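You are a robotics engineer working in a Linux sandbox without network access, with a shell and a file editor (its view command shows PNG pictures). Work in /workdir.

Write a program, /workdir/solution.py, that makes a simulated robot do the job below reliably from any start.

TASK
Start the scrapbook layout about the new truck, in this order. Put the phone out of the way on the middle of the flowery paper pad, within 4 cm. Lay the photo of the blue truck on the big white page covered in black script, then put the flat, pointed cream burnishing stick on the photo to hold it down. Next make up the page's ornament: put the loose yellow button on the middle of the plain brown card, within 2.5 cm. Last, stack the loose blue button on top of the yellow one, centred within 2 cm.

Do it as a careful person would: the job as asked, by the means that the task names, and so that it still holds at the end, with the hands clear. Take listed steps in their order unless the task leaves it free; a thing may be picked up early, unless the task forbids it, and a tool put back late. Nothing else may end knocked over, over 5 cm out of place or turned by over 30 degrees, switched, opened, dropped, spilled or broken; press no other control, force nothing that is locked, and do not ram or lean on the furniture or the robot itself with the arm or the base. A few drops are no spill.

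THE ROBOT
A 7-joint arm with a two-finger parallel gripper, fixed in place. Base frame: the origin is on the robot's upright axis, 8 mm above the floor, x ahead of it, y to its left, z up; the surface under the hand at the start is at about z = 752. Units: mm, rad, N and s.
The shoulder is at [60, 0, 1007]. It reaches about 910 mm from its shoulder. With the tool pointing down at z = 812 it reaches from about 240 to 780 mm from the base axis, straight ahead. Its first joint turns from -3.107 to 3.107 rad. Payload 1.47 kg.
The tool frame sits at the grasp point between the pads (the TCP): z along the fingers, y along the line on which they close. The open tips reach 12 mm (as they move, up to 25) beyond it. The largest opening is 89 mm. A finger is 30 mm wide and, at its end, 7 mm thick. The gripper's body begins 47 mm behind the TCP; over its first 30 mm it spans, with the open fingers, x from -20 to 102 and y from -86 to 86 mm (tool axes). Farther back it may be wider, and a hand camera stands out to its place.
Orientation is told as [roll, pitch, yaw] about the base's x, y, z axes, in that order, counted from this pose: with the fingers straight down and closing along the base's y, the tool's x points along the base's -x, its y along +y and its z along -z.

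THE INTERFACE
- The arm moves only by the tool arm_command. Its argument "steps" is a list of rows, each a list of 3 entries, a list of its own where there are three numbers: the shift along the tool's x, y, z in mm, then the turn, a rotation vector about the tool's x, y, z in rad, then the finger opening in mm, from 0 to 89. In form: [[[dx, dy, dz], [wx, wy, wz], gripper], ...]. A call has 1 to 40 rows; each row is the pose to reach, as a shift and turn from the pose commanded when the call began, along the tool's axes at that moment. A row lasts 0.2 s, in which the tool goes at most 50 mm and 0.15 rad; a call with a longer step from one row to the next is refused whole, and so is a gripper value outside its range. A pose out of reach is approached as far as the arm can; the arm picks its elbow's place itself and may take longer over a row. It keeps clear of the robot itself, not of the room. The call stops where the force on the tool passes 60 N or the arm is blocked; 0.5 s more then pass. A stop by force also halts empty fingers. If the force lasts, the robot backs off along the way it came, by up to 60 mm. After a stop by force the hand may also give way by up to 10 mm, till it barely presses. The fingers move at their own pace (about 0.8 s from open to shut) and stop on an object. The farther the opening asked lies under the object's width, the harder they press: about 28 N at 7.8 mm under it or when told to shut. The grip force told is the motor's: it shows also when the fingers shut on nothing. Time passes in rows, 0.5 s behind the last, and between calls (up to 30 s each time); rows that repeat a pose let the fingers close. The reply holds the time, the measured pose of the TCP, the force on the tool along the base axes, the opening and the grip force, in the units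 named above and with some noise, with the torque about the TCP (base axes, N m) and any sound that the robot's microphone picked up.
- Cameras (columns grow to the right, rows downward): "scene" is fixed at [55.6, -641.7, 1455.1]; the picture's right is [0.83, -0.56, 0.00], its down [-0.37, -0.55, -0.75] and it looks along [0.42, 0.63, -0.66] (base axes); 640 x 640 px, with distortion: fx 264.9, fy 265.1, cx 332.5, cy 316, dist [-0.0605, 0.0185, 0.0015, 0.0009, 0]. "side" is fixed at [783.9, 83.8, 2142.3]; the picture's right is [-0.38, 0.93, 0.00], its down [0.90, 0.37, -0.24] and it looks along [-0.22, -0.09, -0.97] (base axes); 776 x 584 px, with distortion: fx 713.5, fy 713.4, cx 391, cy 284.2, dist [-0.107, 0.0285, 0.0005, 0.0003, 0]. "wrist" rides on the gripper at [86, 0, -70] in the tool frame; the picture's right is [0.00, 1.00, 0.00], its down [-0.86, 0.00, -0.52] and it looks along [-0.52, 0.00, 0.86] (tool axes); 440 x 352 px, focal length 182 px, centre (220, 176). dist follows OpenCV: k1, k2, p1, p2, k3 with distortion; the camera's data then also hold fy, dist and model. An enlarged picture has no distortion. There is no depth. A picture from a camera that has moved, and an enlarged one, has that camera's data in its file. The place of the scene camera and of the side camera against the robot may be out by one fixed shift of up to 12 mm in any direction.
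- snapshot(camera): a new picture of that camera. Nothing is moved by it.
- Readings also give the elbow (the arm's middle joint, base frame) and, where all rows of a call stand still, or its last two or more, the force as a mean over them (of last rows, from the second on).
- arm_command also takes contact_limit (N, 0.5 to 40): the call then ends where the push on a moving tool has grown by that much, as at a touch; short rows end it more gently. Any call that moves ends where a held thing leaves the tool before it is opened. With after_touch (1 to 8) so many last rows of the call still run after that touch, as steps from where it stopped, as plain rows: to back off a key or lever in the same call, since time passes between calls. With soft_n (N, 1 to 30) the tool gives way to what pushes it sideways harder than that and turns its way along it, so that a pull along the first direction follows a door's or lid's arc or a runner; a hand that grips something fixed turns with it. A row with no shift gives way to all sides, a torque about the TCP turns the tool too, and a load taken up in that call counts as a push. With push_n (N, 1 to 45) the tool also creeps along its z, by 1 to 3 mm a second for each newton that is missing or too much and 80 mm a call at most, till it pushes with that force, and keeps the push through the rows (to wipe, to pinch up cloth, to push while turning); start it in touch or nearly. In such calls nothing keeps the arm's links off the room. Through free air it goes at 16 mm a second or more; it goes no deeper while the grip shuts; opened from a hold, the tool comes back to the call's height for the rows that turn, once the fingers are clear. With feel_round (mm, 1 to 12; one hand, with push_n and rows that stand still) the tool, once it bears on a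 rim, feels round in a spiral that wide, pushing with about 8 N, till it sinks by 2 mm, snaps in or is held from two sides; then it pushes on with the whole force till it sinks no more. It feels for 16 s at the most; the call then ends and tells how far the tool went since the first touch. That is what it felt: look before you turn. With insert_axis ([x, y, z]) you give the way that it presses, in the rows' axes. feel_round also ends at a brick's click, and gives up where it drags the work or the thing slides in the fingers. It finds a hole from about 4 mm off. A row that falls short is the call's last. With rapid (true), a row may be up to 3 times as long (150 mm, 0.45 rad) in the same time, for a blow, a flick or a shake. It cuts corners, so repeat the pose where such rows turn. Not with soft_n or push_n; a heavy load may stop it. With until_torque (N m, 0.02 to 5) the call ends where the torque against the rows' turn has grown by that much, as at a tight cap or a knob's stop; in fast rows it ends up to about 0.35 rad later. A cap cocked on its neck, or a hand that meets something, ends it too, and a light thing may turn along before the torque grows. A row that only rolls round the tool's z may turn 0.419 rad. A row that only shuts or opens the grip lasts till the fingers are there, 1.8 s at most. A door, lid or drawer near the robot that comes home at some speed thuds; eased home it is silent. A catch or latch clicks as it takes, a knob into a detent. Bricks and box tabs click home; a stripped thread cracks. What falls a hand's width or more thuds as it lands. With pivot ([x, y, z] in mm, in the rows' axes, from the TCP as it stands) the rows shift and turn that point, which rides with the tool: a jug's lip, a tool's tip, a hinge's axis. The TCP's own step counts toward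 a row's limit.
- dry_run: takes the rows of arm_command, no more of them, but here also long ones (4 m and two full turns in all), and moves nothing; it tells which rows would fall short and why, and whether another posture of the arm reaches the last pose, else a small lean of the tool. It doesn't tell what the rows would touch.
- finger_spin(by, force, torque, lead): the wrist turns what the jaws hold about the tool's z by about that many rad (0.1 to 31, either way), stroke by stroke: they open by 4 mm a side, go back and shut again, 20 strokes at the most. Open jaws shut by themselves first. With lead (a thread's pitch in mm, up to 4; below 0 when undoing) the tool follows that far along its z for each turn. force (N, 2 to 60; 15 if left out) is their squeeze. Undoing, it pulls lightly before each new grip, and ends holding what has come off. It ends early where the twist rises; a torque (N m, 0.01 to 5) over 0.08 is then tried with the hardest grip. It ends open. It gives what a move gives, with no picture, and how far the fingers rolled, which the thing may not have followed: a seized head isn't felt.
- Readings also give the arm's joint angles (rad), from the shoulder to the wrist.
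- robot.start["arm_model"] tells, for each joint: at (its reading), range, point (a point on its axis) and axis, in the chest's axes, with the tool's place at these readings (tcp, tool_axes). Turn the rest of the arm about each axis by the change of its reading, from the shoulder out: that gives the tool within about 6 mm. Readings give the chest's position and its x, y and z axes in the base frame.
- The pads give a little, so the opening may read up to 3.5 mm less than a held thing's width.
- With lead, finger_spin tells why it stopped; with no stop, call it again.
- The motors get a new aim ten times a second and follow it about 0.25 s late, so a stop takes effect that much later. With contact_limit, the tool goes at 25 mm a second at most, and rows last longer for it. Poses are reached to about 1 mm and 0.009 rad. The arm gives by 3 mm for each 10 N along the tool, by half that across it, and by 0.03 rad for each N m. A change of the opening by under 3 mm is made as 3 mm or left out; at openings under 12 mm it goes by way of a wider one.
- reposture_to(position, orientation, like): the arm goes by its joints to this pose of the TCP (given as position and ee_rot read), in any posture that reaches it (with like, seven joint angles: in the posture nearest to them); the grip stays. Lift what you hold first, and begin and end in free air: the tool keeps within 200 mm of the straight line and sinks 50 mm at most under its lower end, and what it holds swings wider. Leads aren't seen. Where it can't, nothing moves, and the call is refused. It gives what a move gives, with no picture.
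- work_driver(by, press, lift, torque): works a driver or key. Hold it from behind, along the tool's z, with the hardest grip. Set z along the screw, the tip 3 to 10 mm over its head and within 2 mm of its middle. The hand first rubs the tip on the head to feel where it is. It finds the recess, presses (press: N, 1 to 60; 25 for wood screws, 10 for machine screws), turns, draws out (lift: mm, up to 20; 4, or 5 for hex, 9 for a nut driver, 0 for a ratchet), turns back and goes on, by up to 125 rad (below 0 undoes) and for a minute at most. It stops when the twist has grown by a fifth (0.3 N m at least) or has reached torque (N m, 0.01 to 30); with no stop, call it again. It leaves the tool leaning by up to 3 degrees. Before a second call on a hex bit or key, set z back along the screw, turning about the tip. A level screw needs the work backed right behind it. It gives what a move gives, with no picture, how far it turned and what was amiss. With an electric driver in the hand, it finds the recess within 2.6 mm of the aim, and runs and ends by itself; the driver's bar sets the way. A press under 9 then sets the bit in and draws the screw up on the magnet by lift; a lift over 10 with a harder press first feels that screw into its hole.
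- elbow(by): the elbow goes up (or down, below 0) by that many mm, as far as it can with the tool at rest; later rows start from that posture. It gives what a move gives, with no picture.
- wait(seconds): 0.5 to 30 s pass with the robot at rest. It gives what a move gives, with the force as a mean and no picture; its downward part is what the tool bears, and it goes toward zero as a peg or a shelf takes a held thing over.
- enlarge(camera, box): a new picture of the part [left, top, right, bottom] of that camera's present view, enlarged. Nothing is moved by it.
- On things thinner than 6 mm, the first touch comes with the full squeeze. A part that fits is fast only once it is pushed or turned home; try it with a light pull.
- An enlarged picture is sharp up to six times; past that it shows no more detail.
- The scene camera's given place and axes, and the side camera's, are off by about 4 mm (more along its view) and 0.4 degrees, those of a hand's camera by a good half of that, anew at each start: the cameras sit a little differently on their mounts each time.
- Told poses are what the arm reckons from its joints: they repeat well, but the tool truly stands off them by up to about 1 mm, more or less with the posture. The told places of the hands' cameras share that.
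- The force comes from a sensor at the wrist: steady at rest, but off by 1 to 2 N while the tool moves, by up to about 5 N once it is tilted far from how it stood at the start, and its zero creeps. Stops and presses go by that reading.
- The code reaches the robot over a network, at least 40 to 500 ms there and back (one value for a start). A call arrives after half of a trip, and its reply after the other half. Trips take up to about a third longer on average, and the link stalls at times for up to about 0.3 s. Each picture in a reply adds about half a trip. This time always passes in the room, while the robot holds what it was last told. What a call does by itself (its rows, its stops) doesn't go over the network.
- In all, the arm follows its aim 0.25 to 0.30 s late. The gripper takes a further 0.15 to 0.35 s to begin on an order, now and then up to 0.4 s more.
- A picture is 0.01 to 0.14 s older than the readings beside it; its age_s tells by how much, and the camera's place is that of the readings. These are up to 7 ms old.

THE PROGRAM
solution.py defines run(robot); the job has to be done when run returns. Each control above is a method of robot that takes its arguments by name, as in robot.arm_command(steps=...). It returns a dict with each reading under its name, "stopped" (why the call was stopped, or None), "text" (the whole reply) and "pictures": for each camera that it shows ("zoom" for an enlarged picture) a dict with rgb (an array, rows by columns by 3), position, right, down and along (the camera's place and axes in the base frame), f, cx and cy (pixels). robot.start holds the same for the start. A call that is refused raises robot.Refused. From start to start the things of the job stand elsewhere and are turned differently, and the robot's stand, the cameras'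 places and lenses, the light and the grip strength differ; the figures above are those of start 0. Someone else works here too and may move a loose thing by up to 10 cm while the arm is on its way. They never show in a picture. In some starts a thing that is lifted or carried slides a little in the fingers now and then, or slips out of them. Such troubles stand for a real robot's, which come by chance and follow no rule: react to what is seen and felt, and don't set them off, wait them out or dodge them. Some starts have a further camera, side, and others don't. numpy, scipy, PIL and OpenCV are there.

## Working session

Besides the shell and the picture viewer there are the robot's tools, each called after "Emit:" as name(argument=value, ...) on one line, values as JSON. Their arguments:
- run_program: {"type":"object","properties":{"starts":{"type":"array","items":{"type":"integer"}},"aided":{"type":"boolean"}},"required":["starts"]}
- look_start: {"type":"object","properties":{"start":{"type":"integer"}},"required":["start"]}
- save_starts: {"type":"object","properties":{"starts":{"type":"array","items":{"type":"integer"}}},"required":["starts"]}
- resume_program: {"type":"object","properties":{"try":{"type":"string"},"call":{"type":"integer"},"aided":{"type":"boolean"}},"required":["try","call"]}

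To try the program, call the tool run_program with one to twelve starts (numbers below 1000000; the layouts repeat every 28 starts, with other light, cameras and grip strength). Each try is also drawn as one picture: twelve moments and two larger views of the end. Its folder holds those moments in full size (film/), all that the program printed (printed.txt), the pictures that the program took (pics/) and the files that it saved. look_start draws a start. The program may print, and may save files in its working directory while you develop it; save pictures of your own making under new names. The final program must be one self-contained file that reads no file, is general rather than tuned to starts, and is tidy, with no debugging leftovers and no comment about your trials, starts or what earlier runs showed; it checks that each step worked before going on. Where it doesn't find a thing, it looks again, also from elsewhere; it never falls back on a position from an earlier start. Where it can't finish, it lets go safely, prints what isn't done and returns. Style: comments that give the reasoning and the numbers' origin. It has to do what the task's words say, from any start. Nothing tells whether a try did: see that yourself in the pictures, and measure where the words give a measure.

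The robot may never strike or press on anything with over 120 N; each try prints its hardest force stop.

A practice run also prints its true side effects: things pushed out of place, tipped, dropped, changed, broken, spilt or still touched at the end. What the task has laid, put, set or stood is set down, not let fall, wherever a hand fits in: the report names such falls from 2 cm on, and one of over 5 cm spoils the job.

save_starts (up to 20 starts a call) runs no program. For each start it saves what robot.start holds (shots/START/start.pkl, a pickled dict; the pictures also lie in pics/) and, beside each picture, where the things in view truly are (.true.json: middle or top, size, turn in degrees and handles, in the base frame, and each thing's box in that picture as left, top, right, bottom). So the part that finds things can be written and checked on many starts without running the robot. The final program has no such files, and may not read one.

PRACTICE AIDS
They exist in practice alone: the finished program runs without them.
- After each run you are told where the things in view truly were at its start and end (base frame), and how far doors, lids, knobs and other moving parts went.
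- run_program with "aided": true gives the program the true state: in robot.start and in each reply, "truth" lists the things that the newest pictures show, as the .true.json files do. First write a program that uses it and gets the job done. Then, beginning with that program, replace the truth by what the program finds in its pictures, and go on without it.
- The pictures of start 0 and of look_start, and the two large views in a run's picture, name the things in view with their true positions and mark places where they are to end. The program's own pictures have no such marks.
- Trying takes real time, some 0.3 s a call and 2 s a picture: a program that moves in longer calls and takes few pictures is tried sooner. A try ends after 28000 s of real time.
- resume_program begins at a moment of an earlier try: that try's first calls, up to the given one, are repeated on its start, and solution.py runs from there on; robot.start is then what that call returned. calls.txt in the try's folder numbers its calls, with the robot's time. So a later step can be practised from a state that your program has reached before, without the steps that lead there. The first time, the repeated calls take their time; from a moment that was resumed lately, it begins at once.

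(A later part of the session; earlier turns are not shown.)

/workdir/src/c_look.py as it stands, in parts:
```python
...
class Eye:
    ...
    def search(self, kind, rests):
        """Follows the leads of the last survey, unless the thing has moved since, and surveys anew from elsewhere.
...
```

Emit:
run_program(starts=[56,58,61,63,64,70], aided=true)

```text
start 56: the program ran to its end; ended at 335 s after 144 calls; force stops 0; side effects: none; picture: runs/039_start56/film.png
truly, at the start (base frame, mm): phone middle [425.0, -150.0, 757.0], turned 176.0 degrees; paper pad middle [753.0, 227.0, 755.0], turned 84.0 degrees; truck photo middle [440.0, 104.0, 763.0], its own corners [[367.0, 159.0, 762.0], [361.0, 58.0, 762.0], [513.0, 49.0, 762.0], [519.0, 150.0, 762.0]], 100% lying open; script scrapbook page middle [461.0, -139.0, 752.0], its own corners [[313.0, 19.0, 752.0], [304.0, -286.0, 752.0], [608.0, -296.0, 752.0], [618.0, 9.0, 752.0]], 100% lying open; paper burnisher middle [282.0, -4.0, 754.0], turned -107.0 degrees; button middle [684.0, 42.0, 753.0], turned 18.0 degrees; kraft card middle [348.0, 318.0, 752.0], its own corners [[297.0, 355.0, 752.0], [298.0, 279.0, 752.0], [400.0, 280.0, 752.0], [398.0, 356.0, 752.0]], 100% lying open; button middle [491.0, 174.0, 753.0], turned 8.0 degrees; pink dotted paper middle [510.0, 280.0, 753.0], its own corners [[429.0, 351.0, 753.0], [439.0, 199.0, 752.0], [591.0, 210.0, 753.0], [581.0, 362.0, 753.0]], 100% lying open; green sprig paper middle [516.0, 288.0, 752.0], its own corners [[442.0, 366.0, 752.0], [439.0, 214.0, 752.0], [591.0, 211.0, 752.0], [594.0, 363.0, 752.0]], 100% lying open; yellow check paper middle [523.0, 296.0, 752.0], its own corners [[455.0, 380.0, 752.0],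 [439.0, 228.0, 752.0], [590.0, 212.0, 752.0], [606.0, 364.0, 752.0]], 100% lying open; black ink pad lid middle [745.0, 93.0, 763.0], turned -92.0 degrees; black ink pad middle [745.0, 93.0, 757.0], turned -92.0 degrees; teal ink pad lid middle [742.0, -2.0, 763.0], turned -92.0 degrees; teal ink pad middle [742.0, -2.0, 757.0], turned -92.0 degrees; paper pad's cover middle [755.0, 227.0, 758.0], turned to -0.0 degrees (shut 0.0, open 180.0)
truly, at the end (base frame, mm): phone middle [753.0, 230.0, 764.0], turned -72.0 degrees; paper pad middle [753.0, 227.0, 755.0], turned 84.0 degrees; truck photo middle [469.0, -137.0, 752.0], its own corners [[396.0, -82.0, 752.0], [390.0, -183.0, 752.0], [542.0, -192.0, 752.0], [548.0, -91.0, 752.0]], 100% lying open; script scrapbook page middle [462.0, -138.0, 752.0], its own corners [[314.0, 19.0, 752.0], [306.0, -286.0, 752.0], [611.0, -294.0, 752.0], [619.0, 10.0, 752.0]], 100% lying open; paper burnisher middle [469.0, -138.0, 755.0], turned 155.0 degrees; button middle [347.0, 316.0, 754.0], turned 66.0 degrees; kraft card middle [348.0, 317.0, 752.0], its own corners [[297.0, 354.0, 752.0], [298.0, 278.0, 752.0], [400.0, 280.0, 752.0], [399.0, 356.0, 752.0]], 100% lying open; button middle [345.0, 316.0, 757.0], turned -20.0 degrees; eraser middle [440.0, 104.0, 757.0], turned -2.0 degrees; pink dotted paper middle [510.0, 280.0, 753.0], its own corners [[429.0, 351.0, 753.0], [439.0, 199.0, 752.0], [591.0, 210.0, 753.0], [581.0, 362.0, 753.0]], 100% lying open; green sprig paper middle [516.0, 288.0, 752.0], its own corners [[442.0, 366.0, 752.0], [439.0, 214.0, 752.0], [591.0, 211.0, 752.0], [594.0, 363.0, 752.0]], 100% lying open; road trip stamp middle [305.0, 495.0, 764.0], turned -85.0 degrees; yellow check paper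 middle [523.0, 296.0, 752.0], its own corners [[455.0, 380.0, 752.0], [439.0, 228.0, 752.0], [590.0, 212.0, 752.0], [606.0, 364.0, 752.0]], 100% lying open; embossing crank middle [544.0, 470.0, 875.0], turned to 0.0 degrees (shut 0.0, open 1440.0); love it stamp middle [307.0, 557.0, 764.0], turned -91.0 degrees; embossing folder's lid middle [442.0, 579.0, 790.0], turned to -0.0 degrees (shut 0.0, open 110.0)
truly, parts that move: paper pad's cover turns from 0 (shut) to 180 (open) degrees: -0 at the start, -0 to -0 on the way, -0 at the end; embossing crank turns from 0 (shut) to 1440 (open) degrees: 0 at the start, 0 to 0 on the way, 0 at the end; embossing folder's lid turns from 0 (shut) to 110 (open) degrees: -0 at the start, -0 to -0 on the way, -0 at the end; embossing folder slides from 0 (shut) to 200 (open) mm: 0 at the start, 0 to 0 on the way, 0 at the end; volume down key slides from 0 (shut) to 1 (open) mm: -0 at the start, -0 to -0 on the way, -0 at the end; volume up key slides from 0 (shut) to 1 (open) mm: -0 at the start, -0 to -0 on the way, -0 at the end; phone side key slides from 0 (shut) to 1 (open) mm: -0 at the start, -0 to -0 on the way, -0 at the end; punch lever turns from 0 (shut) to 12 (open) degrees: -0 at the start, -0 to -0 on the way, -0 at the end

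start 58: the program ran to its end; ended at 438 s after 174 calls; force stops 0; side effects: button blue tipped; picture: runs/039_start58/film.png
truly, at the start (base frame, mm): phone middle [486.0, 7.0, 770.0], turned 66.0 degrees; paper pad middle [719.0, 364.0, 767.0], turned 78.0 degrees; truck photo middle [419.0, 187.0, 775.0], its own corners [[339.0, 232.0, 774.0], [346.0, 131.0, 774.0], [498.0, 142.0, 774.0], [491.0, 243.0, 774.0]], 100% lying open; script scrapbook page middle [470.0, -51.0, 764.0], its own corners [[304.0, 86.0, 764.0], [333.0, -217.0, 764.0], [637.0, -188.0, 764.0], [607.0, 116.0, 764.0]], 100% lying open; paper burnisher middle [303.0, 268.0, 767.0], turned 160.0 degrees; button middle [625.0, 158.0, 765.0], turned -153.0 degrees; kraft card middle [300.0, 387.0, 764.0], its own corners [[244.0, 417.0, 764.0], [255.0, 342.0, 764.0], [356.0, 357.0, 764.0], [345.0, 432.0, 764.0]], 100% lying open; button middle [498.0, 239.0, 765.0], turned -169.0 degrees; pink dotted paper middle [465.0, 371.0, 765.0], its own corners [[375.0, 431.0, 765.0], [405.0, 281.0, 765.0], [555.0, 311.0, 765.0], [525.0, 461.0, 765.0]], 100% lying open; teal ink pad lid middle [731.0, 120.0, 775.0], turned -85.0 degrees; stamp cleaning pad lid middle [740.0, 26.0, 775.0], turned -85.0 degrees; teal ink pad middle [731.0, 120.0, 770.0], turned -85.0 degrees; stamp cleaning pad middle [740.0, 26.0, 770.0], turned -85.0 degrees; green sprig paper middle [470.0, 380.0, 764.0], its own corners [[386.0, 447.0, 764.0], [403.0, 296.0, 764.0], [554.0, 312.0, 764.0], [538.0, 464.0, 764.0]], 100% lying open
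truly, at the end (base frame, mm): phone middle [721.0, 364.0, 776.0], turned 119.0 degrees; paper pad middle [719.0, 364.0, 767.0], turned 78.0 degrees; truck photo middle [469.0, -52.0, 764.0], its own corners [[389.0, -6.0, 764.0], [396.0, -108.0, 764.0], [548.0, -97.0, 764.0], [541.0, 4.0, 764.0]], 100% lying open; script scrapbook page middle [471.0, -49.0, 764.0], its own corners [[305.0, 88.0, 764.0], [333.0, -215.0, 764.0], [637.0, -187.0, 764.0], [609.0, 116.0, 764.0]], 100% lying open; paper burnisher middle [468.0, -51.0, 767.0], turned 161.0 degrees; button middle [299.0, 389.0, 766.0], turned -109.0 degrees; kraft card middle [299.0, 388.0, 764.0], its own corners [[243.0, 418.0, 764.0], [255.0, 342.0, 764.0], [355.0, 359.0, 764.0], [343.0, 434.0, 764.0]], 100% lying open; button middle [299.0, 389.0, 769.0], turned -86.0 degrees; eraser middle [418.0, 191.0, 769.0], turned 5.0 degrees; pink dotted paper middle [465.0, 371.0, 765.0], its own corners [[375.0, 431.0, 765.0], [405.0, 281.0, 765.0], [555.0, 311.0, 765.0], [525.0, 461.0, 765.0]], 100% lying open; green sprig paper middle [470.0, 380.0, 764.0], its own corners [[386.0, 447.0, 764.0], [403.0, 296.0, 764.0], [554.0, 312.0, 764.0], [538.0, 464.0, 764.0]], 100% lying open; road trip stamp middle [234.0, 558.0, 777.0], turned -78.0 degrees; yellow check paper middle [476.0, 388.0, 764.0], its own corners [[398.0, 463.0, 764.0], [401.0, 310.0, 764.0], [553.0, 314.0, 764.0], [550.0, 466.0, 764.0]], 100% lying open; embossing crank middle [475.0, 563.0, 887.0], turned to 0.0 degrees (shut 0.0, open 1440.0); love it stamp middle [228.0, 619.0, 777.0], turned -84.0 degrees; embossing folder's lid middle [359.0, 658.0, 802.0], turned to -0.0 degrees (shut 0.0, open 110.0)
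truly, parts that move: embossing crank turns from 0 (shut) to 1440 (open) degrees: 0 at the start, 0 to 0 on the way, 0 at the end; embossing folder's lid turns from 0 (shut) to 110 (open) degrees: -0 at the start, -0 to -0 on the way, -0 at the end; embossing folder slides from 0 (shut) to 200 (open) mm: 0 at the start, 0 to 0 on the way, 0 at the end; volume down key slides from 0 (shut) to 1 (open) mm: -0 at the start, -0 to -0 on the way, -0 at the end; volume up key slides from 0 (shut) to 1 (open) mm: -0 at the start, -0 to -0 on the way, -0 at the end; phone side key slides from 0 (shut) to 1 (open) mm: -0 at the start, -0 to -0 on the way, -0 at the end; paper pad's cover turns from 0 (shut) to 180 (open) degrees: -0 at the start, -0 to -0 on the way, -0 at the end; punch lever turns from 0 (shut) to 12 (open) degrees: -0 at the start, -0 to -0 on the way, -0 at the end

start 61: the program ran to its end; ended at 449 s after 192 calls; force stops 0; side effects: none; picture: runs/039_start61/film.png
truly, at the start (base frame, mm): phone middle [627.0, -205.0, 772.0], turned -93.0 degrees; paper pad middle [770.0, 255.0, 769.0], turned -89.0 degrees; truck photo middle [516.0, 77.0, 777.0], its own corners [[441.0, 129.0, 777.0], [439.0, 27.0, 777.0], [592.0, 25.0, 777.0], [593.0, 127.0, 777.0]], 100% lying open; script scrapbook page middle [548.0, -164.0, 766.0], its own corners [[393.0, -14.0, 766.0], [398.0, -319.0, 766.0], [703.0, -314.0, 766.0], [698.0, -9.0, 766.0]], 100% lying open; paper burnisher middle [437.0, 151.0, 769.0], turned 3.0 degrees; button middle [687.0, 49.0, 768.0], turned -89.0 degrees; kraft card middle [414.0, 286.0, 766.0], its own corners [[361.0, 321.0, 766.0], [366.0, 245.0, 766.0], [467.0, 251.0, 766.0], [463.0, 327.0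, 766.0]], 100% lying open; button middle [676.0, 119.0, 768.0], turned -89.0 degrees; long white offcut middle [303.0, -481.0, 764.0], its own corners [[293.0, -403.0, 764.0], [304.0, -560.0, 764.0], [313.0, -560.0, 764.0], [302.0, -402.0, 764.0]], 100% lying open; narrow paper strip middle [429.0, -539.0, 778.0], its own corners [[380.0, -526.0, 777.0], [379.0, -535.0, 777.0], [477.0, -551.0, 779.0], [479.0, -543.0, 779.0]], 100% lying open; sage flowered scrap middle [393.0, -551.0, 777.0], its own corners [[376.0, -534.0, 776.0], [374.0, -566.0, 777.0], [410.0, -568.0, 778.0], [412.0, -537.0, 778.0]], 100% lying open; floral die cut middle [439.0, -541.0, 780.0], its own corners [[432.0, -519.0, 780.0], [427.0, -561.0, 780.0], [446.0, -563.0, 780.0], [451.0, -522.0, 780.0]], 100% lying open; yellow honeycomb tag middle [466.0, -533.0, 779.0], its own corners [[463.0, -515.0, 779.0], [456.0, -549.0, 780.0], [473.0, -550.0, 780.0], [472.0, -516.0, 779.0]], 100% lying open; orange paper strip middle [462.0, -560.0, 780.0], its own corners [[415.0, -552.0, 781.0], [414.0, -563.0, 781.0], [509.0, -568.0, 780.0], [510.0, -557.0, 780.0]], 100% lying open; kraft paper strip middle [406.0, -590.0, 780.0], its own corners [[403.0, -553.0, 780.0], [398.0, -627.0, 780.0], [410.0, -628.0, 779.0], [415.0, -553.0, 780.0]], 100% lying open; cream paper strip middle [522.0, -528.0, 779.0], its own corners [[446.0, -517.0, 779.0], [445.0, -534.0, 779.0], [597.0, -538.0, 779.0], [598.0, -522.0, 778.0]], 100% lying open
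truly, at the end (base frame, mm): phone middle [766.0, 254.0, 778.0], turned -70.0 degrees; paper pad middle [770.0, 255.0, 769.0], turned -89.0 degrees; truck photo middle [546.0, -167.0, 767.0], its own corners [[471.0, -114.0, 767.0], [468.0, -216.0, 767.0], [620.0, -220.0, 767.0], [623.0, -118.0, 767.0]], 100% lying open; script scrapbook page middle [547.0, -164.0, 766.0], its own corners [[392.0, -14.0, 766.0], [397.0, -319.0, 766.0], [702.0, -314.0, 766.0], [697.0, -9.0, 766.0]], 100% lying open; paper burnisher middle [546.0, -167.0, 770.0], turned -24.0 degrees; button middle [414.0, 285.0, 768.0], turned -41.0 degrees; kraft card middle [415.0, 286.0, 766.0], its own corners [[362.0, 320.0, 766.0], [367.0, 244.0, 766.0], [468.0, 251.0, 766.0], [463.0, 327.0, 766.0]], 100% lying open; button middle [413.0, 285.0, 772.0], turned -53.0 degrees; road trip stamp middle [363.0, 462.0, 779.0], turned -82.0 degrees; pink dotted paper middle [578.0, 257.0, 767.0], its own corners [[493.0, 324.0, 767.0], [511.0, 172.0, 767.0], [662.0, 190.0, 767.0], [645.0, 341.0, 767.0]], 100% lying open; eraser middle [516.0, 78.0, 772.0], turned 1.0 degrees; green sprig paper middle [583.0, 265.0, 767.0], its own corners [[505.0, 339.0, 767.0], [509.0, 187.0, 767.0], [662.0, 191.0, 767.0], [658.0, 343.0, 767.0]], 100% lying open; yellow check paper middle [589.0, 273.0, 766.0], its own corners [[518.0, 354.0, 766.0], [509.0, 201.0, 766.0], [661.0, 192.0, 766.0], [670.0, 344.0, 766.0]], 100% lying open; embossing crank middle [603.0, 447.0, 889.0], turned to 0.0 degrees (shut 0.0, open 1440.0); love it stamp middle [362.0, 524.0, 779.0], turned -88.0 degrees; embossing folder's lid middle [495.0, 552.0, 804.0], turned to -0.0 degrees (shut 0.0, open 110.0)
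truly, parts that move: embossing crank turns from 0 (shut) to 1440 (open) degrees: 0 at the start, 0 to 0 on the way, 0 at the end; paper pad's cover turns from 0 (shut) to 180 (open) degrees: -0 at the start, -0 to -0 on the way, -0 at the end; embossing folder's lid turns from 0 (shut) to 110 (open) degrees: -0 at the start, -0 to -0 on the way, -0 at the end; embossing folder slides from 0 (shut) to 200 (open) mm: 0 at the start, 0 to 0 on the way, 0 at the end; phone side key slides from 0 (shut) to 1 (open) mm: -0 at the start, -0 to -0 on the way, -0 at the end; volume down key slides from 0 (shut) to 1 (open) mm: -0 at the start, -0 to -0 on the way, -0 at the end; volume up key slides from 0 (shut) to 1 (open) mm: -0 at the start, -0 to -0 on the way, -0 at the end; punch lever turns from 0 (shut) to 12 (open) degrees: -0 at the start, -0 to -0 on the way, -0 at the end

start 63: the program ran to its end; ended at 354 s after 161 calls; force stops 0; side effects: none; picture: runs/039_start63/film.png
truly, at the start (base frame, mm): phone middle [624.0, 88.0, 764.0], turned 157.0 degrees; paper pad middle [565.0, 641.0, 762.0], turned -143.0 degrees; truck photo middle [385.0, 308.0, 770.0], its own corners [[294.0, 298.0, 769.0], [359.0, 220.0, 769.0], [476.0, 317.0, 769.0], [412.0, 395.0, 769.0]], 100% lying open; script scrapbook page middle [566.0, 144.0, 759.0], its own corners [[351.0, 159.0, 759.0], [551.0, -71.0, 759.0], [781.0, 130.0, 759.0], [580.0, 359.0, 759.0]], 100% lying open; paper burnisher middle [292.0, 173.0, 761.0], turned -33.0 degrees; button middle [471.0, 348.0, 760.0], turned -96.0 degrees; kraft card middle [172.0, 401.0, 759.0], its own corners [[109.0, 393.0, 759.0], [162.0, 338.0, 759.0], [235.0, 409.0, 759.0], [183.0,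 464.0, 759.0]], 100% lying open; button middle [450.0, 435.0, 760.0], turned -79.0 degrees; long white offcut middle [584.0, -256.0, 757.0], its own corners [[525.0, -203.0, 757.0], [635.0, -316.0, 757.0], [642.0, -310.0, 757.0], [532.0, -196.0, 757.0]], 100% lying open; coffee mug middle [828.0, -27.0, 805.0], turned -53.0 degrees
truly, at the end (base frame, mm): phone middle [557.0, 633.0, 770.0], turned 142.0 degrees; paper pad middle [565.0, 641.0, 762.0], turned -143.0 degrees; truck photo middle [567.0, 146.0, 759.0], its own corners [[476.0, 136.0, 759.0], [541.0, 58.0, 759.0], [658.0, 156.0, 759.0], [593.0, 234.0, 759.0]], 100% lying open; script scrapbook page middle [567.0, 145.0, 759.0], its own corners [[352.0, 160.0, 759.0], [552.0, -70.0, 759.0], [782.0, 129.0, 759.0], [582.0, 360.0, 759.0]], 100% lying open; paper burnisher middle [568.0, 147.0, 762.0], turned 17.0 degrees; button middle [173.0, 403.0, 760.0], turned -42.0 degrees; kraft card middle [172.0, 402.0, 759.0], its own corners [[109.0, 394.0, 759.0], [161.0, 339.0, 759.0], [235.0, 409.0, 759.0], [182.0, 464.0, 759.0]], 100% lying open; button middle [172.0, 405.0, 764.0], turned -51.0 degrees; road trip stamp middle [19.0, 502.0, 771.0], turned -42.0 degrees; pink dotted paper middle [316.0, 484.0, 759.0], its own corners [[208.0, 481.0, 759.0], [319.0, 377.0, 759.0], [424.0, 488.0, 759.0], [313.0, 592.0, 759.0]], 100% lying open; green sprig paper middle [315.0, 494.0, 759.0], its own corners [[208.0, 500.0, 759.0], [309.0, 387.0, 759.0], [423.0, 488.0, 759.0], [321.0, 602.0, 759.0]], 100% lying open; eraser middle [385.0, 308.0, 764.0], turned 41.0 degrees; yellow check paper middle [315.0, 504.0, 759.0], its own corners [[208.0, 520.0, 759.0], [299.0, 398.0, 759.0], [421.0, 489.0, 759.0],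 [330.0, 611.0, 759.0]], 100% lying open; embossing crank middle [212.0, 646.0, 881.0], turned to 0.0 degrees (shut 0.0, open 1440.0); love it stamp middle [-21.0, 549.0, 771.0], turned -48.0 degrees; embossing folder's lid middle [63.0, 656.0, 796.0], turned to -0.0 degrees (shut 0.0, open 110.0)
truly, parts that move: embossing crank turns from 0 (shut) to 1440 (open) degrees: 0 at the start, 0 to 0 on the way, 0 at the end; punch lever turns from 0 (shut) to 12 (open) degrees: -0 at the start, -0 to -0 on the way, -0 at the end; paper pad's cover turns from 0 (shut) to 180 (open) degrees: -0 at the start, -0 to -0 on the way, -0 at the end; phone side key slides from 0 (shut) to 1 (open) mm: -0 at the start, -0 to -0 on the way, -0 at the end; volume down key slides from 0 (shut) to 1 (open) mm: -0 at the start, -0 to -0 on the way, -0 at the end; embossing folder's lid turns from 0 (shut) to 110 (open) degrees: -0 at the start, -0 to -0 on the way, -0 at the end; embossing folder slides from 0 (shut) to 200 (open) mm: 0 at the start, 0 to 0 on the way, 0 at the end

start 64: the program ran to its end; ended at 435 s after 191 calls; force stops 0; side effects: none; picture: runs/039_start64/film.png
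truly, at the start (base frame, mm): phone middle [545.0, -184.0, 766.0], turned -77.0 degrees; paper pad middle [651.0, 228.0, 763.0], turned -171.0 degrees; truck photo middle [417.0, 50.0, 771.0], its own corners [[337.0, 94.0, 771.0], [345.0, -7.0, 771.0], [497.0, 5.0, 771.0], [489.0, 106.0, 771.0]], 100% lying open; script scrapbook page middle [470.0, -188.0, 760.0], its own corners [[302.0, -52.0, 760.0], [335.0, -356.0, 760.0], [638.0, -323.0, 760.0], [606.0, -20.0, 760.0]], 100% lying open; paper burnisher middle [283.0, 38.0, 763.0], turned 14.0 degrees; button middle [496.0, 48.0, 762.0], turned -41.0 degrees; kraft card middle [296.0, 249.0, 760.0], its own corners [[240.0, 278.0, 760.0], [252.0, 203.0, 760.0], [352.0, 219.0, 760.0], [341.0, 294.0, 760.0]], 100% lying open; button middle [481.0, 106.0, 762.0], turned 156.0 degrees; stamp cleaning pad lid middle [739.0, -109.0, 771.0], turned -84.0 degrees; coffee mug middle [586.0, -479.0, 806.0], turned -88.0 degrees; journaling pen middle [728.0, -271.0, 764.0], turned -81.0 degrees; stamp cleaning pad middle [739.0, -109.0, 766.0], turned -84.0 degrees; teal ink pad lid middle [730.0, -15.0, 771.0], turned -84.0 degrees; teal ink pad middle [730.0, -15.0, 766.0], turned -84.0 degrees; pencil middle [758.0, -278.0, 763.0], turned -85.0 degrees
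truly, at the end (base frame, mm): phone middle [650.0, 229.0, 772.0], turned -68.0 degrees; paper pad middle [651.0, 228.0, 763.0], turned -171.0 degrees; truck photo middle [471.0, -190.0, 760.0], its own corners [[391.0, -145.0, 760.0], [399.0, -246.0, 760.0], [551.0, -235.0, 760.0], [543.0, -133.0, 760.0]], 100% lying open; script scrapbook page middle [471.0, -187.0, 760.0], its own corners [[303.0, -51.0, 760.0], [336.0, -354.0, 760.0], [639.0, -322.0, 760.0], [606.0, -19.0, 760.0]], 100% lying open; paper burnisher middle [470.0, -189.0, 764.0], turned -18.0 degrees; button middle [299.0, 245.0, 762.0], turned 7.0 degrees; kraft card middle [296.0, 247.0, 760.0], its own corners [[243.0, 281.0, 760.0], [249.0, 205.0, 760.0], [350.0, 213.0, 760.0], [344.0, 289.0, 760.0]], 100% lying open; button middle [297.0, 246.0, 766.0], turned 174.0 degrees; road trip stamp middle [229.0, 419.0, 773.0], turned -77.0 degrees; pink dotted paper middle [462.0, 234.0, 761.0], its own corners [[371.0, 293.0, 761.0], [402.0, 144.0, 761.0], [552.0, 175.0, 761.0], [521.0, 324.0, 761.0]], 100% lying open; eraser middle [417.0, 50.0, 766.0], turned 6.0 degrees; green sprig paper middle [467.0, 242.0, 760.0], its own corners [[382.0, 309.0, 760.0], [400.0, 158.0, 760.0], [551.0, 176.0, 760.0], [533.0, 327.0, 760.0]], 100% lying open; yellow check paper middle [472.0, 251.0, 760.0], its own corners [[393.0, 325.0, 760.0], [398.0, 173.0, 760.0], [550.0, 177.0, 760.0], [546.0, 329.0, 760.0]], 100% lying open; embossing crank middle [469.0, 426.0, 883.0], turned to 0.0 degrees (shut 0.0, open 1440.0); love it stamp middle [223.0, 480.0, 773.0], turned -83.0 degrees; embossing folder's lid middle [353.0, 520.0, 798.0], turned to -0.0 degrees (shut 0.0, open 110.0)
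truly, parts that move: paper pad's cover turns from 0 (shut) to 180 (open) degrees: -0 at the start, -0 to -0 on the way, -0 at the end; embossing crank turns from 0 (shut) to 1440 (open) degrees: 0 at the start, 0 to 0 on the way, 0 at the end; embossing folder's lid turns from 0 (shut) to 110 (open) degrees: -0 at the start, -0 to -0 on the way, -0 at the end; embossing folder slides from 0 (shut) to 200 (open) mm: 0 at the start, 0 to 0 on the way, 0 at the end; phone side key slides from 0 (shut) to 1 (open) mm: -0 at the start, -0 to -0 on the way, -0 at the end; volume down key slides from 0 (shut) to 1 (open) mm: -0 at the start, -0 to -0 on the way, -0 at the end; volume up key slides from 0 (shut) to 1 (open) mm: -0 at the start, -0 to -0 on the way, -0 at the end; punch lever turns from 0 (shut) to 12 (open) degrees: -0 at the start, -0 to -0 on the way, -0 at the end

start 70: the program ran to its end; ended at 359 s after 148 calls; force stops 0; side effects: none; picture: runs/039_start70/film.png
truly, at the start (base frame, mm): phone middle [522.0, -241.0, 758.0], turned -56.0 degrees; paper pad middle [747.0, 287.0, 756.0], turned -87.0 degrees; truck photo middle [499.0, 100.0, 764.0], its own corners [[422.0, 150.0, 763.0], [424.0, 48.0, 763.0], [576.0, 51.0, 763.0], [574.0, 153.0, 763.0]], 100% lying open; script scrapbook page middle [539.0, -139.0, 753.0], its own corners [[379.0, 5.0, 753.0], [395.0, -299.0, 753.0], [699.0, -284.0, 753.0], [684.0, 20.0, 753.0]], 100% lying open; paper burnisher middle [390.0, 47.0, 755.0], turned 14.0 degrees; button middle [704.0, -48.0, 754.0], turned 1.0 degrees; kraft card middle [390.0, 306.0, 753.0], its own corners [[336.0, 339.0, 753.0], [343.0, 263.0, 753.0], [444.0, 273.0, 753.0], [437.0, 349.0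, 753.0]], 100% lying open; button middle [782.0, 178.0, 754.0], turned 83.0 degrees; long white offcut middle [305.0, -465.0, 751.0], its own corners [[293.0, -387.0, 751.0], [309.0, -544.0, 751.0], [318.0, -543.0, 751.0], [302.0, -386.0, 751.0]], 100% lying open; narrow paper strip middle [433.0, -518.0, 765.0], its own corners [[384.0, -507.0, 764.0], [383.0, -516.0, 764.0], [482.0, -529.0, 765.0], [483.0, -520.0, 765.0]], 100% lying open; floral die cut middle [444.0, -520.0, 766.0], its own corners [[436.0, -499.0, 766.0], [432.0, -540.0, 766.0], [451.0, -542.0, 766.0], [455.0, -500.0, 767.0]], 100% lying open; yellow honeycomb tag middle [470.0, -511.0, 766.0], its own corners [[467.0, -493.0, 765.0], [461.0, -527.0, 767.0], [478.0, -528.0, 767.0], [476.0, -494.0, 765.0]], 100% lying open; sage flowered scrap middle [398.0, -532.0, 764.0], its own corners [[380.0, -515.0, 763.0], [379.0, -547.0, 763.0], [415.0, -549.0, 765.0], [416.0, -517.0, 764.0]], 100% lying open; cream paper strip middle [526.0, -504.0, 765.0], its own corners [[449.0, -496.0, 765.0], [449.0, -512.0, 765.0], [602.0, -512.0, 765.0], [602.0, -495.0, 765.0]], 100% lying open; orange paper strip middle [467.0, -538.0, 767.0], its own corners [[420.0, -532.0, 767.0], [420.0, -543.0, 767.0], [515.0, -545.0, 766.0], [515.0, -534.0, 766.0]], 100% lying open; short white offcut middle [233.0, -452.0, 689.0], its own corners [[254.0, -412.0, 689.0], [207.0, -489.0, 689.0], [212.0, -492.0, 689.0], [259.0, -416.0, 689.0]], 100% lying open
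truly, at the end (base frame, mm): phone middle [743.0, 286.0, 765.0], turned -67.0 degrees; paper pad middle [747.0, 287.0, 756.0], turned -87.0 degrees; truck photo middle [537.0, -145.0, 753.0], its own corners [[459.0, -96.0, 753.0], [462.0, -197.0, 753.0], [614.0, -193.0, 753.0], [612.0, -92.0, 753.0]], 100% lying open; script scrapbook page middle [539.0, -140.0, 753.0], its own corners [[379.0, 4.0, 753.0], [395.0, -300.0, 753.0], [699.0, -285.0, 753.0], [684.0, 20.0, 753.0]], 100% lying open; paper burnisher middle [533.0, -144.0, 756.0], turned -21.0 degrees; button middle [388.0, 305.0, 755.0], turned 43.0 degrees; kraft card middle [391.0, 305.0, 753.0], its own corners [[337.0, 339.0, 753.0], [343.0, 263.0, 753.0], [445.0, 272.0, 753.0], [438.0, 348.0, 753.0]], 100% lying open; button middle [386.0, 304.0, 758.0], turned 81.0 degrees; road trip stamp middle [332.0, 479.0, 765.0], turned -80.0 degrees; eraser middle [499.0, 103.0, 758.0], turned 4.0 degrees; pink dotted paper middle [554.0, 282.0, 754.0], its own corners [[467.0, 346.0, 754.0], [490.0, 195.0, 753.0], [641.0, 218.0, 754.0], [618.0, 369.0, 754.0]], 100% lying open; green sprig paper middle [560.0, 290.0, 753.0], its own corners [[479.0, 362.0, 753.0], [488.0, 210.0, 753.0], [640.0, 219.0, 753.0], [631.0, 371.0, 753.0]], 100% lying open; yellow check paper middle [565.0, 299.0, 753.0], its own corners [[491.0, 377.0, 753.0], [487.0, 224.0, 753.0], [640.0, 221.0, 753.0], [643.0, 373.0, 753.0]], 100% lying open; embossing crank middle [572.0, 473.0, 876.0], turned to 0.0 degrees (shut 0.0, open 1440.0); love it stamp middle [329.0, 541.0, 765.0], turned -86.0 degrees; embossing folder's lid middle [462.0, 574.0, 791.0], turned to -0.0 degrees (shut 0.0, open 110.0)
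truly, parts that move: embossing crank turns from 0 (shut) to 1440 (open) degrees: 0 at the start, 0 to 0 on the way, 0 at the end; paper pad's cover turns from 0 (shut) to 180 (open) degrees: -0 at the start, -0 to -0 on the way, -0 at the end; embossing folder's lid turns from 0 (shut) to 110 (open) degrees: -0 at the start, -0 to -0 on the way, -0 at the end; embossing folder slides from 0 (shut) to 200 (open) mm: 0 at the start, 0 to 0 on the way, 0 at the end; volume up key slides from 0 (shut) to 1 (open) mm: -0 at the start, -0 to -0 on the way, -0 at the end; volume down key slides from 0 (shut) to 1 (open) mm: -0 at the start, -0 to -0 on the way, -0 at the end; phone side key slides from 0 (shut) to 1 (open) mm: -0 at the start, -0 to -0 on the way, -0 at the end; punch lever turns from 0 (shut) to 12 (open) degrees: -0 at the start, -0 to -0 on the way, -0 at the end
```

```bash
cd /workdir && python lg.py | cut -c1-420; awk '/leads blue/{f=1} f' runs/039_start58/log.txt | grep -v "truth [^b]" | cut -c1-190 | head -44
```

```text
start56 sv 1 carr 4 lay 1 DONE #144 cpu 65 | pad:62,43,42 phone:81,80h,80,80 page:98,95,97 photo:86,83h,79,80,56,79 stick:91,52h,72,72 card:96,80,97,97 yello:97,96h,31g,72g,97,96,13,14 blue:97,94h,24g,67g,97,97
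start58 sv 1 carr 6 lay 1 DONE #174 cpu 76 | pad:66,42,42 phone:81,80h,78,81 page:99,99,99 photo:91,81h,82,83,62,83 stick:91,83h,90!,91,81h,66,67 card:88,89,87,87 yello:97,94h,26g,71g,96,94,1,1 blue:97,96h,97!,97,97h,21g,79g,97,97
     #82 miss P(304,268,789.3 h5.93 l0.00,0.00) 38 -> None 
     #82 take <stick 305.1,268.0 a340 z770.1 s0.91> G(P(305,268,789.3 h5.93 l0.00,0.00) c0.07) -> None 
start61 sv 1 carr 7 lay 1 DONE #192 cpu 65 | pad:56,40,41 phone:81,79h,82!,81,79h,80,80 page:99,92,94 photo:90,80h,82,84,64,83 stick:92,74h,64,67 card:88,78,89,88 yello:96,94h,97!,96,92h,36g,83g,97,96,0,0 blue:97,95h,97,97,95h,38g,90g,97,97
start63 sv 1 carr 5 lay 1 DONE #161 cpu 67 | pad:56,45,47 phone:81,81h,80,78 page:96,96,97 photo:87,76h,74,75,57,75 stick:93,89h,69,69 card:69,64,68,69 yello:97,95h,97!,97,95h,32g,87g,96,96,1,0 blue:97,95h,37g,94g,97,97
start64 sv 2 carr 5 lay 1 DONE #191 cpu 97 | pad:51,41,39 phone:81,81h,80,80 page:99,87,92 photo:88,87h,78,80,59,79 stick:49,31,22,19,89,91,74h,48,45,59!,67 card:96,86,96,97 yello:14,12,96,93h,28g,80g,96,95,1,0 blue:97,96h,97!,97,96h,35g,78g,97,97
start70 sv 1 carr 4 lay 1 DONE #148 cpu 71 | pad:55,38,40 phone:82,81h,79,80 page:98,91,94 photo:91,83h,83,83,63,83 stick:91!,92,69h,67,67 card:96,87,96,96 yello:97,93h,36g,78g,96,96,2,0 blue:97,97h,30g,92g,97,97
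#128 leads blue button -> [<blue button 500.1,240.9 a0 z768.1 s0.80> <blue button 473.0,180.4 a0 z768.1 s0.44> <blue button 492.0,25.5 a0 z768.1 s0.35>] 
#130 spy blue button 500,241 110 [0] -> <blue button 498.8,239.1 a0 z768.1 s0.97> 
#130 choose_grip <blue button 498.8,239.1 a0 z768.1 s0.97> <yellow button 298.8,389.2 a0 z768.1 s0.96> [0] -> [G(P(499,239,789.3 h0.52 l0.00,0.00) c0.00) 0.5 [298.8 389.2 768.1]] 
#133 spy blue button 499,239 15 [0.0] -> <blue button 498.6,238.7 a0 z768.1 s0.96> 
#135 touch P(499,239,788.4 h0.52 l0.00,0.00) -> None at P(498,239,787.9 h0.53 l-0.00,0.00) low 763.6 w 38.1
#137 jaws 18.5 -> None 
#137 take <blue button 498.8,239.1 a0 z768.1 s0.97> G(P(499,239,789.3 h0.52 l0.00,0.00) c0.00) -> <blue button 498.4,238.5 a0 z767.6 s0.96> 
#138    truth button [499.0, 238.0, 792.0] -169.0 0
#139    truth button [304.0, 300.0, 765.0] -99.0 180
#140 jaws 34.8 -> None 
#141 let_go -> None 
#141 carry <blue button 498.8,239.1 a0 z768.1 s0.97> <yellow button 298.8,389.2 a0 z768.1 s0.96> [0] -> None 
#144 spy blue button 284,337 110 [0] -> <blue button 304.9,300.8 a0 z768.1 s0.97> 
#146 spy blue button 305,301 110 [0] -> <blue button 304.8,301.1 a0 z768.1 s0.97> 
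#146 choose_grip <blue button 304.8,301.1 a0 z768.1 s0.97> <yellow button 298.8,389.2 a0 z768.1 s0.96> [0] -> [G(P(305,301,789.3 h0.79 l0.00,0.00) c0.01) 0.2 [298.8 389.2 768.1]] 
#149 spy blue button 305,301 15 [0.0] -> <blue button 304.3,300.0 a0 z768.1 s0.97> 
#151 touch P(304,300,788.4 h0.79 l0.00,0.00) -> None at P(304,300,788.0 h0.78 l0.00,0.00) low 763.6 w 37.5
#153 jaws 18.5 -> None 
#153 take <blue button 304.8,301.1 a0 z768.1 s0.97> G(P(305,301,789.3 h0.79 l0.00,0.00) c0.01) -> <blue button 304.2,299.8 a0 z767.7 s0.97> 
#154    truth button [304.0, 300.0, 792.0] -99.0 180
#155    truth button [281.0, 360.0, 797.0] -86.0 180
#156 spy blue button 281,360 6 [31.1] -> <blue button 280.8,360.5 a0 z799.2 s0.21> 
#156 in_hand blue button [-1.1 0.1 21.6] -> [-0.5 -0.0 21.6] 
#156 spy yellow button 299,389 110 [0.0]  -> <yellow button 298.5,388.6 a0 z768.1 s0.94> 
#157    truth button [298.0, 387.0, 797.0] -86.0 180
#158    truth button [298.0, 389.0, 776.0] -86.0 180
#159    truth button [299.0, 389.0, 769.0] -86.0 180
#159 touch P(299,389,793.7 h1.02 l0.00,-0.00) -> None at P(299,390,792.6 h1.02 l0.00,-0.00) low 767.4 w 22.1
#161 jaws 38 -> None 
#162 spy blue button 298,389 6 [2.9] -> <blue button 298.5,388.5 a0 z771.0 s0.79> 
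#162 in_hand blue button [-0.5 -0.0 21.6] -> [-1.2 0.4 21.6] 
#163 carry <blue button 304.8,301.1 a0 z768.1 s0.97> <yellow button 298.8,389.2 a0 z768.1 s0.96> [0] -> None 
#166 spy blue button 298,389 110 [4] -> <blue button 299.5,389.7 a0 z772.1 s0.97> 
#166 spy yellow button 299,389 110 [0.0]  -> <yellow button 193.5,358.7 a0 z768.1 s0.01> 
#166 work -> None 
#168 spy phone 722,365 110 [7] -> <phone 722.1,365.1 a29 z782.1 s0.81> 
#168 spy paper pad 721,364 110 [0.0]  -> <paper pad 721.1,364.3 a78 z771.1 s0.42> 
#170 spy photo 470,-52 110 [0 11] -> <photo 470.4,-51.5 a4 z764.1 s0.62> 
#170 spy page 468,-52 110 [0.0]  -> <page 466.0,-51.1 a4 z764.1 s0.99> 
#172 spy stick 469,-51 110 [0] -> <stick 469.4,-50.7 a340 z770.1 s0.67> 
#172 spy photo 470,-52 110 [0.0]  -> <photo 470.3,-51.6 a4 z764.1 s0.83> 
#174 spy blue button 299,390 110 [4] -> <blue button 299.5,389.8 a0 z772.1 s0.97> 
#174 spy yellow button 299,389 110 [0.0]  -> <yellow button 194.5,356.7 a0 z768.1 s0.01> 
#174 spy card 300,389 110 [0.0]  -> <card 299.6,388.9 a9 z764.1 s0.87> 
```

```bash
cd /workdir && cat > t31.py <<'E'
import glob,re
for d in sorted(glob.glob('runs/0*')):
    try: L=open(d+'/log.txt').read().splitlines()
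    except: continue
    out=[]; kind=None; drop=False
    for i,l in enumerate(L):
        m=re.search(r' take <(.*?) [-\d]',l)
        if m: kind=m[1]; drop=False; i0=i
        if 'DROP' in l: drop=True
        if ' let_go' in l and kind and 'button' in kind and not drop:
            t=[x.split()[-1] for x in L[i0:i+6] if 'truth button' in x]
            out.append(kind[0]+':'+(t[0]+'>'+t[-1] if t else '?'))
    if out: print(d[5:],*out)
E
python t31.py | cut -c1-400; cat exp_arm.py x1.py
```

```text
012_start14 b:0>0
019_start2 y:0>0
019_start7 y:0>3 b:0>0
022_start10 y:0>0 y:0>180 y:180>180
036_start32 y:?
039_start58 b:0>180
039_start61 y:0>0 b:0>0
039_start63 y:0>0
039_start64 b:0>0

class _R:
    def __init__(s, r): s._r=r; s.start=dict({'arm_model': {'at': [0.79954, -0.52936, -0.01012, 2.57087, -0.00611, 1.10183, -2.34729], 'range': [[-3.05433, 3.05433], [-2.02458, 2.05949], [-3.05433, 3.05433], [-0.05236, 3.15905], [-3.05433, 3.05433], [-1.65806, 3.10669], [-3.05433, 3.05433]], 'point': [[60.0, 0.0, 0.0], [60.0, 0.0, 0.0], [-43.1, -106.1, 252.9], [-11.2, -74.0, 279.4], [227.9, 168.3, 193.2], [227.9, 168.3, 193.2], [281.1, 222.4, 96.1]], 'axis': [[0.0, 0.0, 1.0], [-0.717, 0.6971, 0.0], [-0.352, -0.3621, 0.8631], [-0.7109, 0.7033, 0.0051], [0.6252, 0.6353, -0.4534], [-0.7129, 0.7013, -0.0004], [-0.0009, -0.0015, -1.0]], 'slides': [False, False, False, False, False, False, False], 'tcp': [281.0, 222.1, -53.7], 'tool_axes': [[-1.0, 0.0008, 0.0009], [0.0008, 1.0, -0.0015], [-0.0009, -0.0015, -1.0]]}, 'chest axes': [[1.0, 0.0, 0.0], [0.0, 1.0, 0.0], [0.0, 0.0, 1.0]], 'chest position': [0.1, 0.0, 1006.9]}, **r.start)
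    def __getattr__(s,n): return getattr(s._r,n)
def truth(arm, name, near):
    return min((t for t in arm.reply["truth"] if t["name"]==name), key=lambda t: abs(place_of(t["centre"])-near))
def rel(arm, t):
    p=arm.pose; return np.round(p.axes.T@(np.array(t["centre"])-p.point),1).tolist()

def resumed(robot, mount, desk):
    r=_R(_Spy(robot)); a=r.wait(seconds=.5); b=r.snapshot(camera="wrist")
    r.start=dict(r.start, **a); r.start["pictures"]=b["pictures"]
    job=Job(r); job.eye.mount=np.array(mount)*[1,1,1,1e-3,1e-3,1e-3]; job.eye.desk=desk
    return job
def run(robot):
    job=resumed(robot,[1.,4.4,-4.1,4.8,-1.,-.3],759.1); arm,eye=job.arm,job.eye
    er=505-45j; arm.jaws(38)
    for p,h in ((er+42+22j,0),(er-42-22j,0),(er+22j+45,1.57),(er-22j-45,-1.57),(768+119j-76-11-30j,0),(768+119j-76-18-30j,.5),(768+119j-76-18-30j,-.5)):
        P=Pose(spot(p,0),h,np.zeros(3)).standing(759.5,38)
        job.approach(P.backed(55),38); F0,M0=np.array(arm.reply['contact_force']),np.array(arm.reply['moment'])
        arm.touch(P); F,M=np.array(arm.reply['contact_force'])-F0,np.array(arm.reply['moment'])-M0
        print(p,h,round(arm.pose.lowest(38)-759.5,1),F0,M0,F.round(1),M.round(3),(np.cross(F,M)/(F@F)*1e3).round())
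        arm.move(P.backed(55))
```

```bash
cd /workdir && for d in runs/02[3-9]* runs/030*; do echo "== $d $(wc -l < $d/printed.txt) $(wc -l < $d/calls.txt)"; head -c 700 $d/printed.txt; done
```

```text
== runs/023_start10 2 159
(-0.02-1j) (716+42j) True True
call 28 758.8870621712474 (716.2866195409995+42.32170199921218j) (-0.02005406749422819-0.9997988969672535j)
(21, 1) (9-2j) 761.0 180 [768.0, 119.0] | (19.5, 4) (8-3j) 761.0 180 [768.0, 119.0] | (18, 7) (8-3j) 761.0 180 [768.0, 119.0] | (15.5, 10) (8-3j) 761.0 180 [768.0, 119.0] | (12.5, 13) (8-3j) 761.0 180 [768.0, 119.0] | (9, 15) (8-3j) 761.0 180 [768.0, 119.0] | (4, 15) (8-3j) 761.0 180 [768.0, 119.0] | (0, 15) (8-3j) 761.0 180 [768.0, 119.0] | (-6, 14) (8-3j) 761.0 180 [768.0, 119.0] | (-14, 13) (8-3j) 761.0 180 [768.0, 119.0] | end (8-3j) 761.0 180 [768.0, 119.0] | == runs/024_start10 0 173
(20, 1) (9+2j) 762.0 179 120.0 [-1.2, -0.2] | (19, 4) (9+2j) 763.0 171 120.0 [-0.7, -0.1] | (17.5, 7) (6+2j) 765.0 165 122.0 [-1.0, -0.2] | (15, 10) (5+2j) 767.0 154 122.0 [-0.9, 0.4] | (12, 13) (2+2j) 768.0 148 123.0 [-1.1, 0.3] | (8, 15) (-2+1j) 769.0 147 126.0 [-0.5, 0.1] | (3, 15) (-7-0j) 769.0 145 129.0 [-1.1, 0.3] | (-6, 14) (-15-1j) 768.0 148 134.0 [-0.7, 0.1] | (-14, 13) (-24-4j) 768.0 150 139.0 [-1.2, 0.3] | end (-15-6j) 761.0 180 139.0 [-0.2, -0.4] | == runs/025_start10 4 234
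0.83 set (20+1j) 2.0 180 1 | w (10+0j) 2.0 180 0 | 0.4 (10+0j) 2.0 180 0 | 0.7 (10+0j) 2.0 180 0 | 1.0 (10+0j) 2.0 180 0 | -4 (10+0j) 2.0 180 0 | -12 (10+0j) 2.0 180 0 | end (10+0j) 2.0 180 0 | -2.0
0.75 set (17+0j) 2.0 180 0 | w (10+0j) 2.0 180 0 | 0.4 (9+1j) 2.0 180 -1 | 0.7 (9+1j) 2.0 180 -1 | 1.0 (9+1j) 2.0 180 -1 | -4 (9+1j) 2.0 180 -1 | -12 (9+1j) 2.0 180 -1 | end (9+1j) 2.0 180 -1 | -2.0
0.76 set (-33-1j) 2.0 180 0 |  (-33-1j) 2.0 180 0 | 
0.77 set (19+1j) 2.0 180 0 | w (9-0j) 2.0 180 -1 | 0.4 (9+1j) 2.0 180 -1 | 0.8 (9+1j) 2.0 180 -1 | 1.2 (9+1j) 2.0 180 -1 | -12 (9+1j) 2.0 180 -1 | end (9+1j) 2.0 180 -1 | -3.0
== runs/026_start10 4 212
0.84 set (22-0j) 2.0 180 0 | w (13-1j) 2.0 180 0 | 0.3 (7-1j) 2.0 180 -4 | 0.7 (7-1j) 2.0 180 -4 | 1.0 (7-1j) 2.0 180 -4 | -10 (7-1j) 2.0 180 -4 | -20 (7-1j) 2.0 180 -4 | end (7-1j) 2.0 180 -4 | -2.0
0.76 set (11-2j) 2.0 180 0 |  (11-2j) 2.0 180 0 | 
0.76 set (16+3j) 2.0 180 0 | w (13+3j) 2.0 180 0 | 0.3 (5+4j) 2.0 180 -4 | 0.8 (5+4j) 2.0 180 -4 | 1.2 (5+4j) 2.0 180 -4 | -22 (5+4j) 2.0 180 -4 | end (5+4j) 2.0 180 -4 | -2.0
0.78 set (11+4j) 2.0 180 0 |  (11+4j) 2.0 180 0 | 
== runs/027_start10 5 247
pad w (10-0j) 2.0 180 0 | 0.3 (5+1j) 2.0 180 -5 | end (5+1j) 2.0 180 -5 | 
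pad w (10-0j) 2.0 180 0 | 0.3 (2-1j) 2.0 180 -7 | end (2-1j) 2.0 180 -7 | 
out w (9+0j) 2.0 180 0 | 0.3 (7+1j) 2.0 180 -3 | end (7+1j) 2.0 180 -3 | 
side w (10-0j) 2.0 180 0 | 0.3 (5-0j) 2.0 180 -5 | end (5-0j) 2.0 180 -5 | 
{'name': 'button', 'centre': [507.0, -46.0, 761.0], 'size': [22.0, 21.0, 4.0], 'yaw': -29.0, 'tilt': 180, 'foot_top_z': [760.0, 763.0]}
== runs/028_start10 0 217
miss miss miss miss miss miss miss miss miss miss miss miss miss miss miss miss miss miss miss miss miss miss miss miss == runs/029_start10 0 285
. (19, 27, 18.8, 0, np.complex128(-38+20j)) . . . . . . . . . (19, 27, 18.8, 0, np.complex128(-41+18j)) . (19, 27, 18.0, 0, np.complex128(27-20j)) . . . . . . . . . (19, 27, 18.8, 0, np.complex128(-42+19j)) == runs/030_start10 4 1979
stuck {'name': 'button', 'centre': [689.0, -82.0, 770.0], 'size': [22.0, 21.0, 4.0], 'yaw': 172.0, 'tilt': 90, 'foot_top_z': [760.0, 781.0]}
(0, 27) 99 38 29 14 26 40 30 1 38 24 14 30 25 37 15 19 20 23 16F 42 17 3 15 29 37 14 40 21
(19, 27) 99 31 37 32 38 28 36 45 42 47 41 43 1 33 23 40 47 47
(0, 13) 99 24 56 25 36 45 23 50 56 42 60 32 20 28 53 37 53 9 36 14 28 54 36 56 47 3
```

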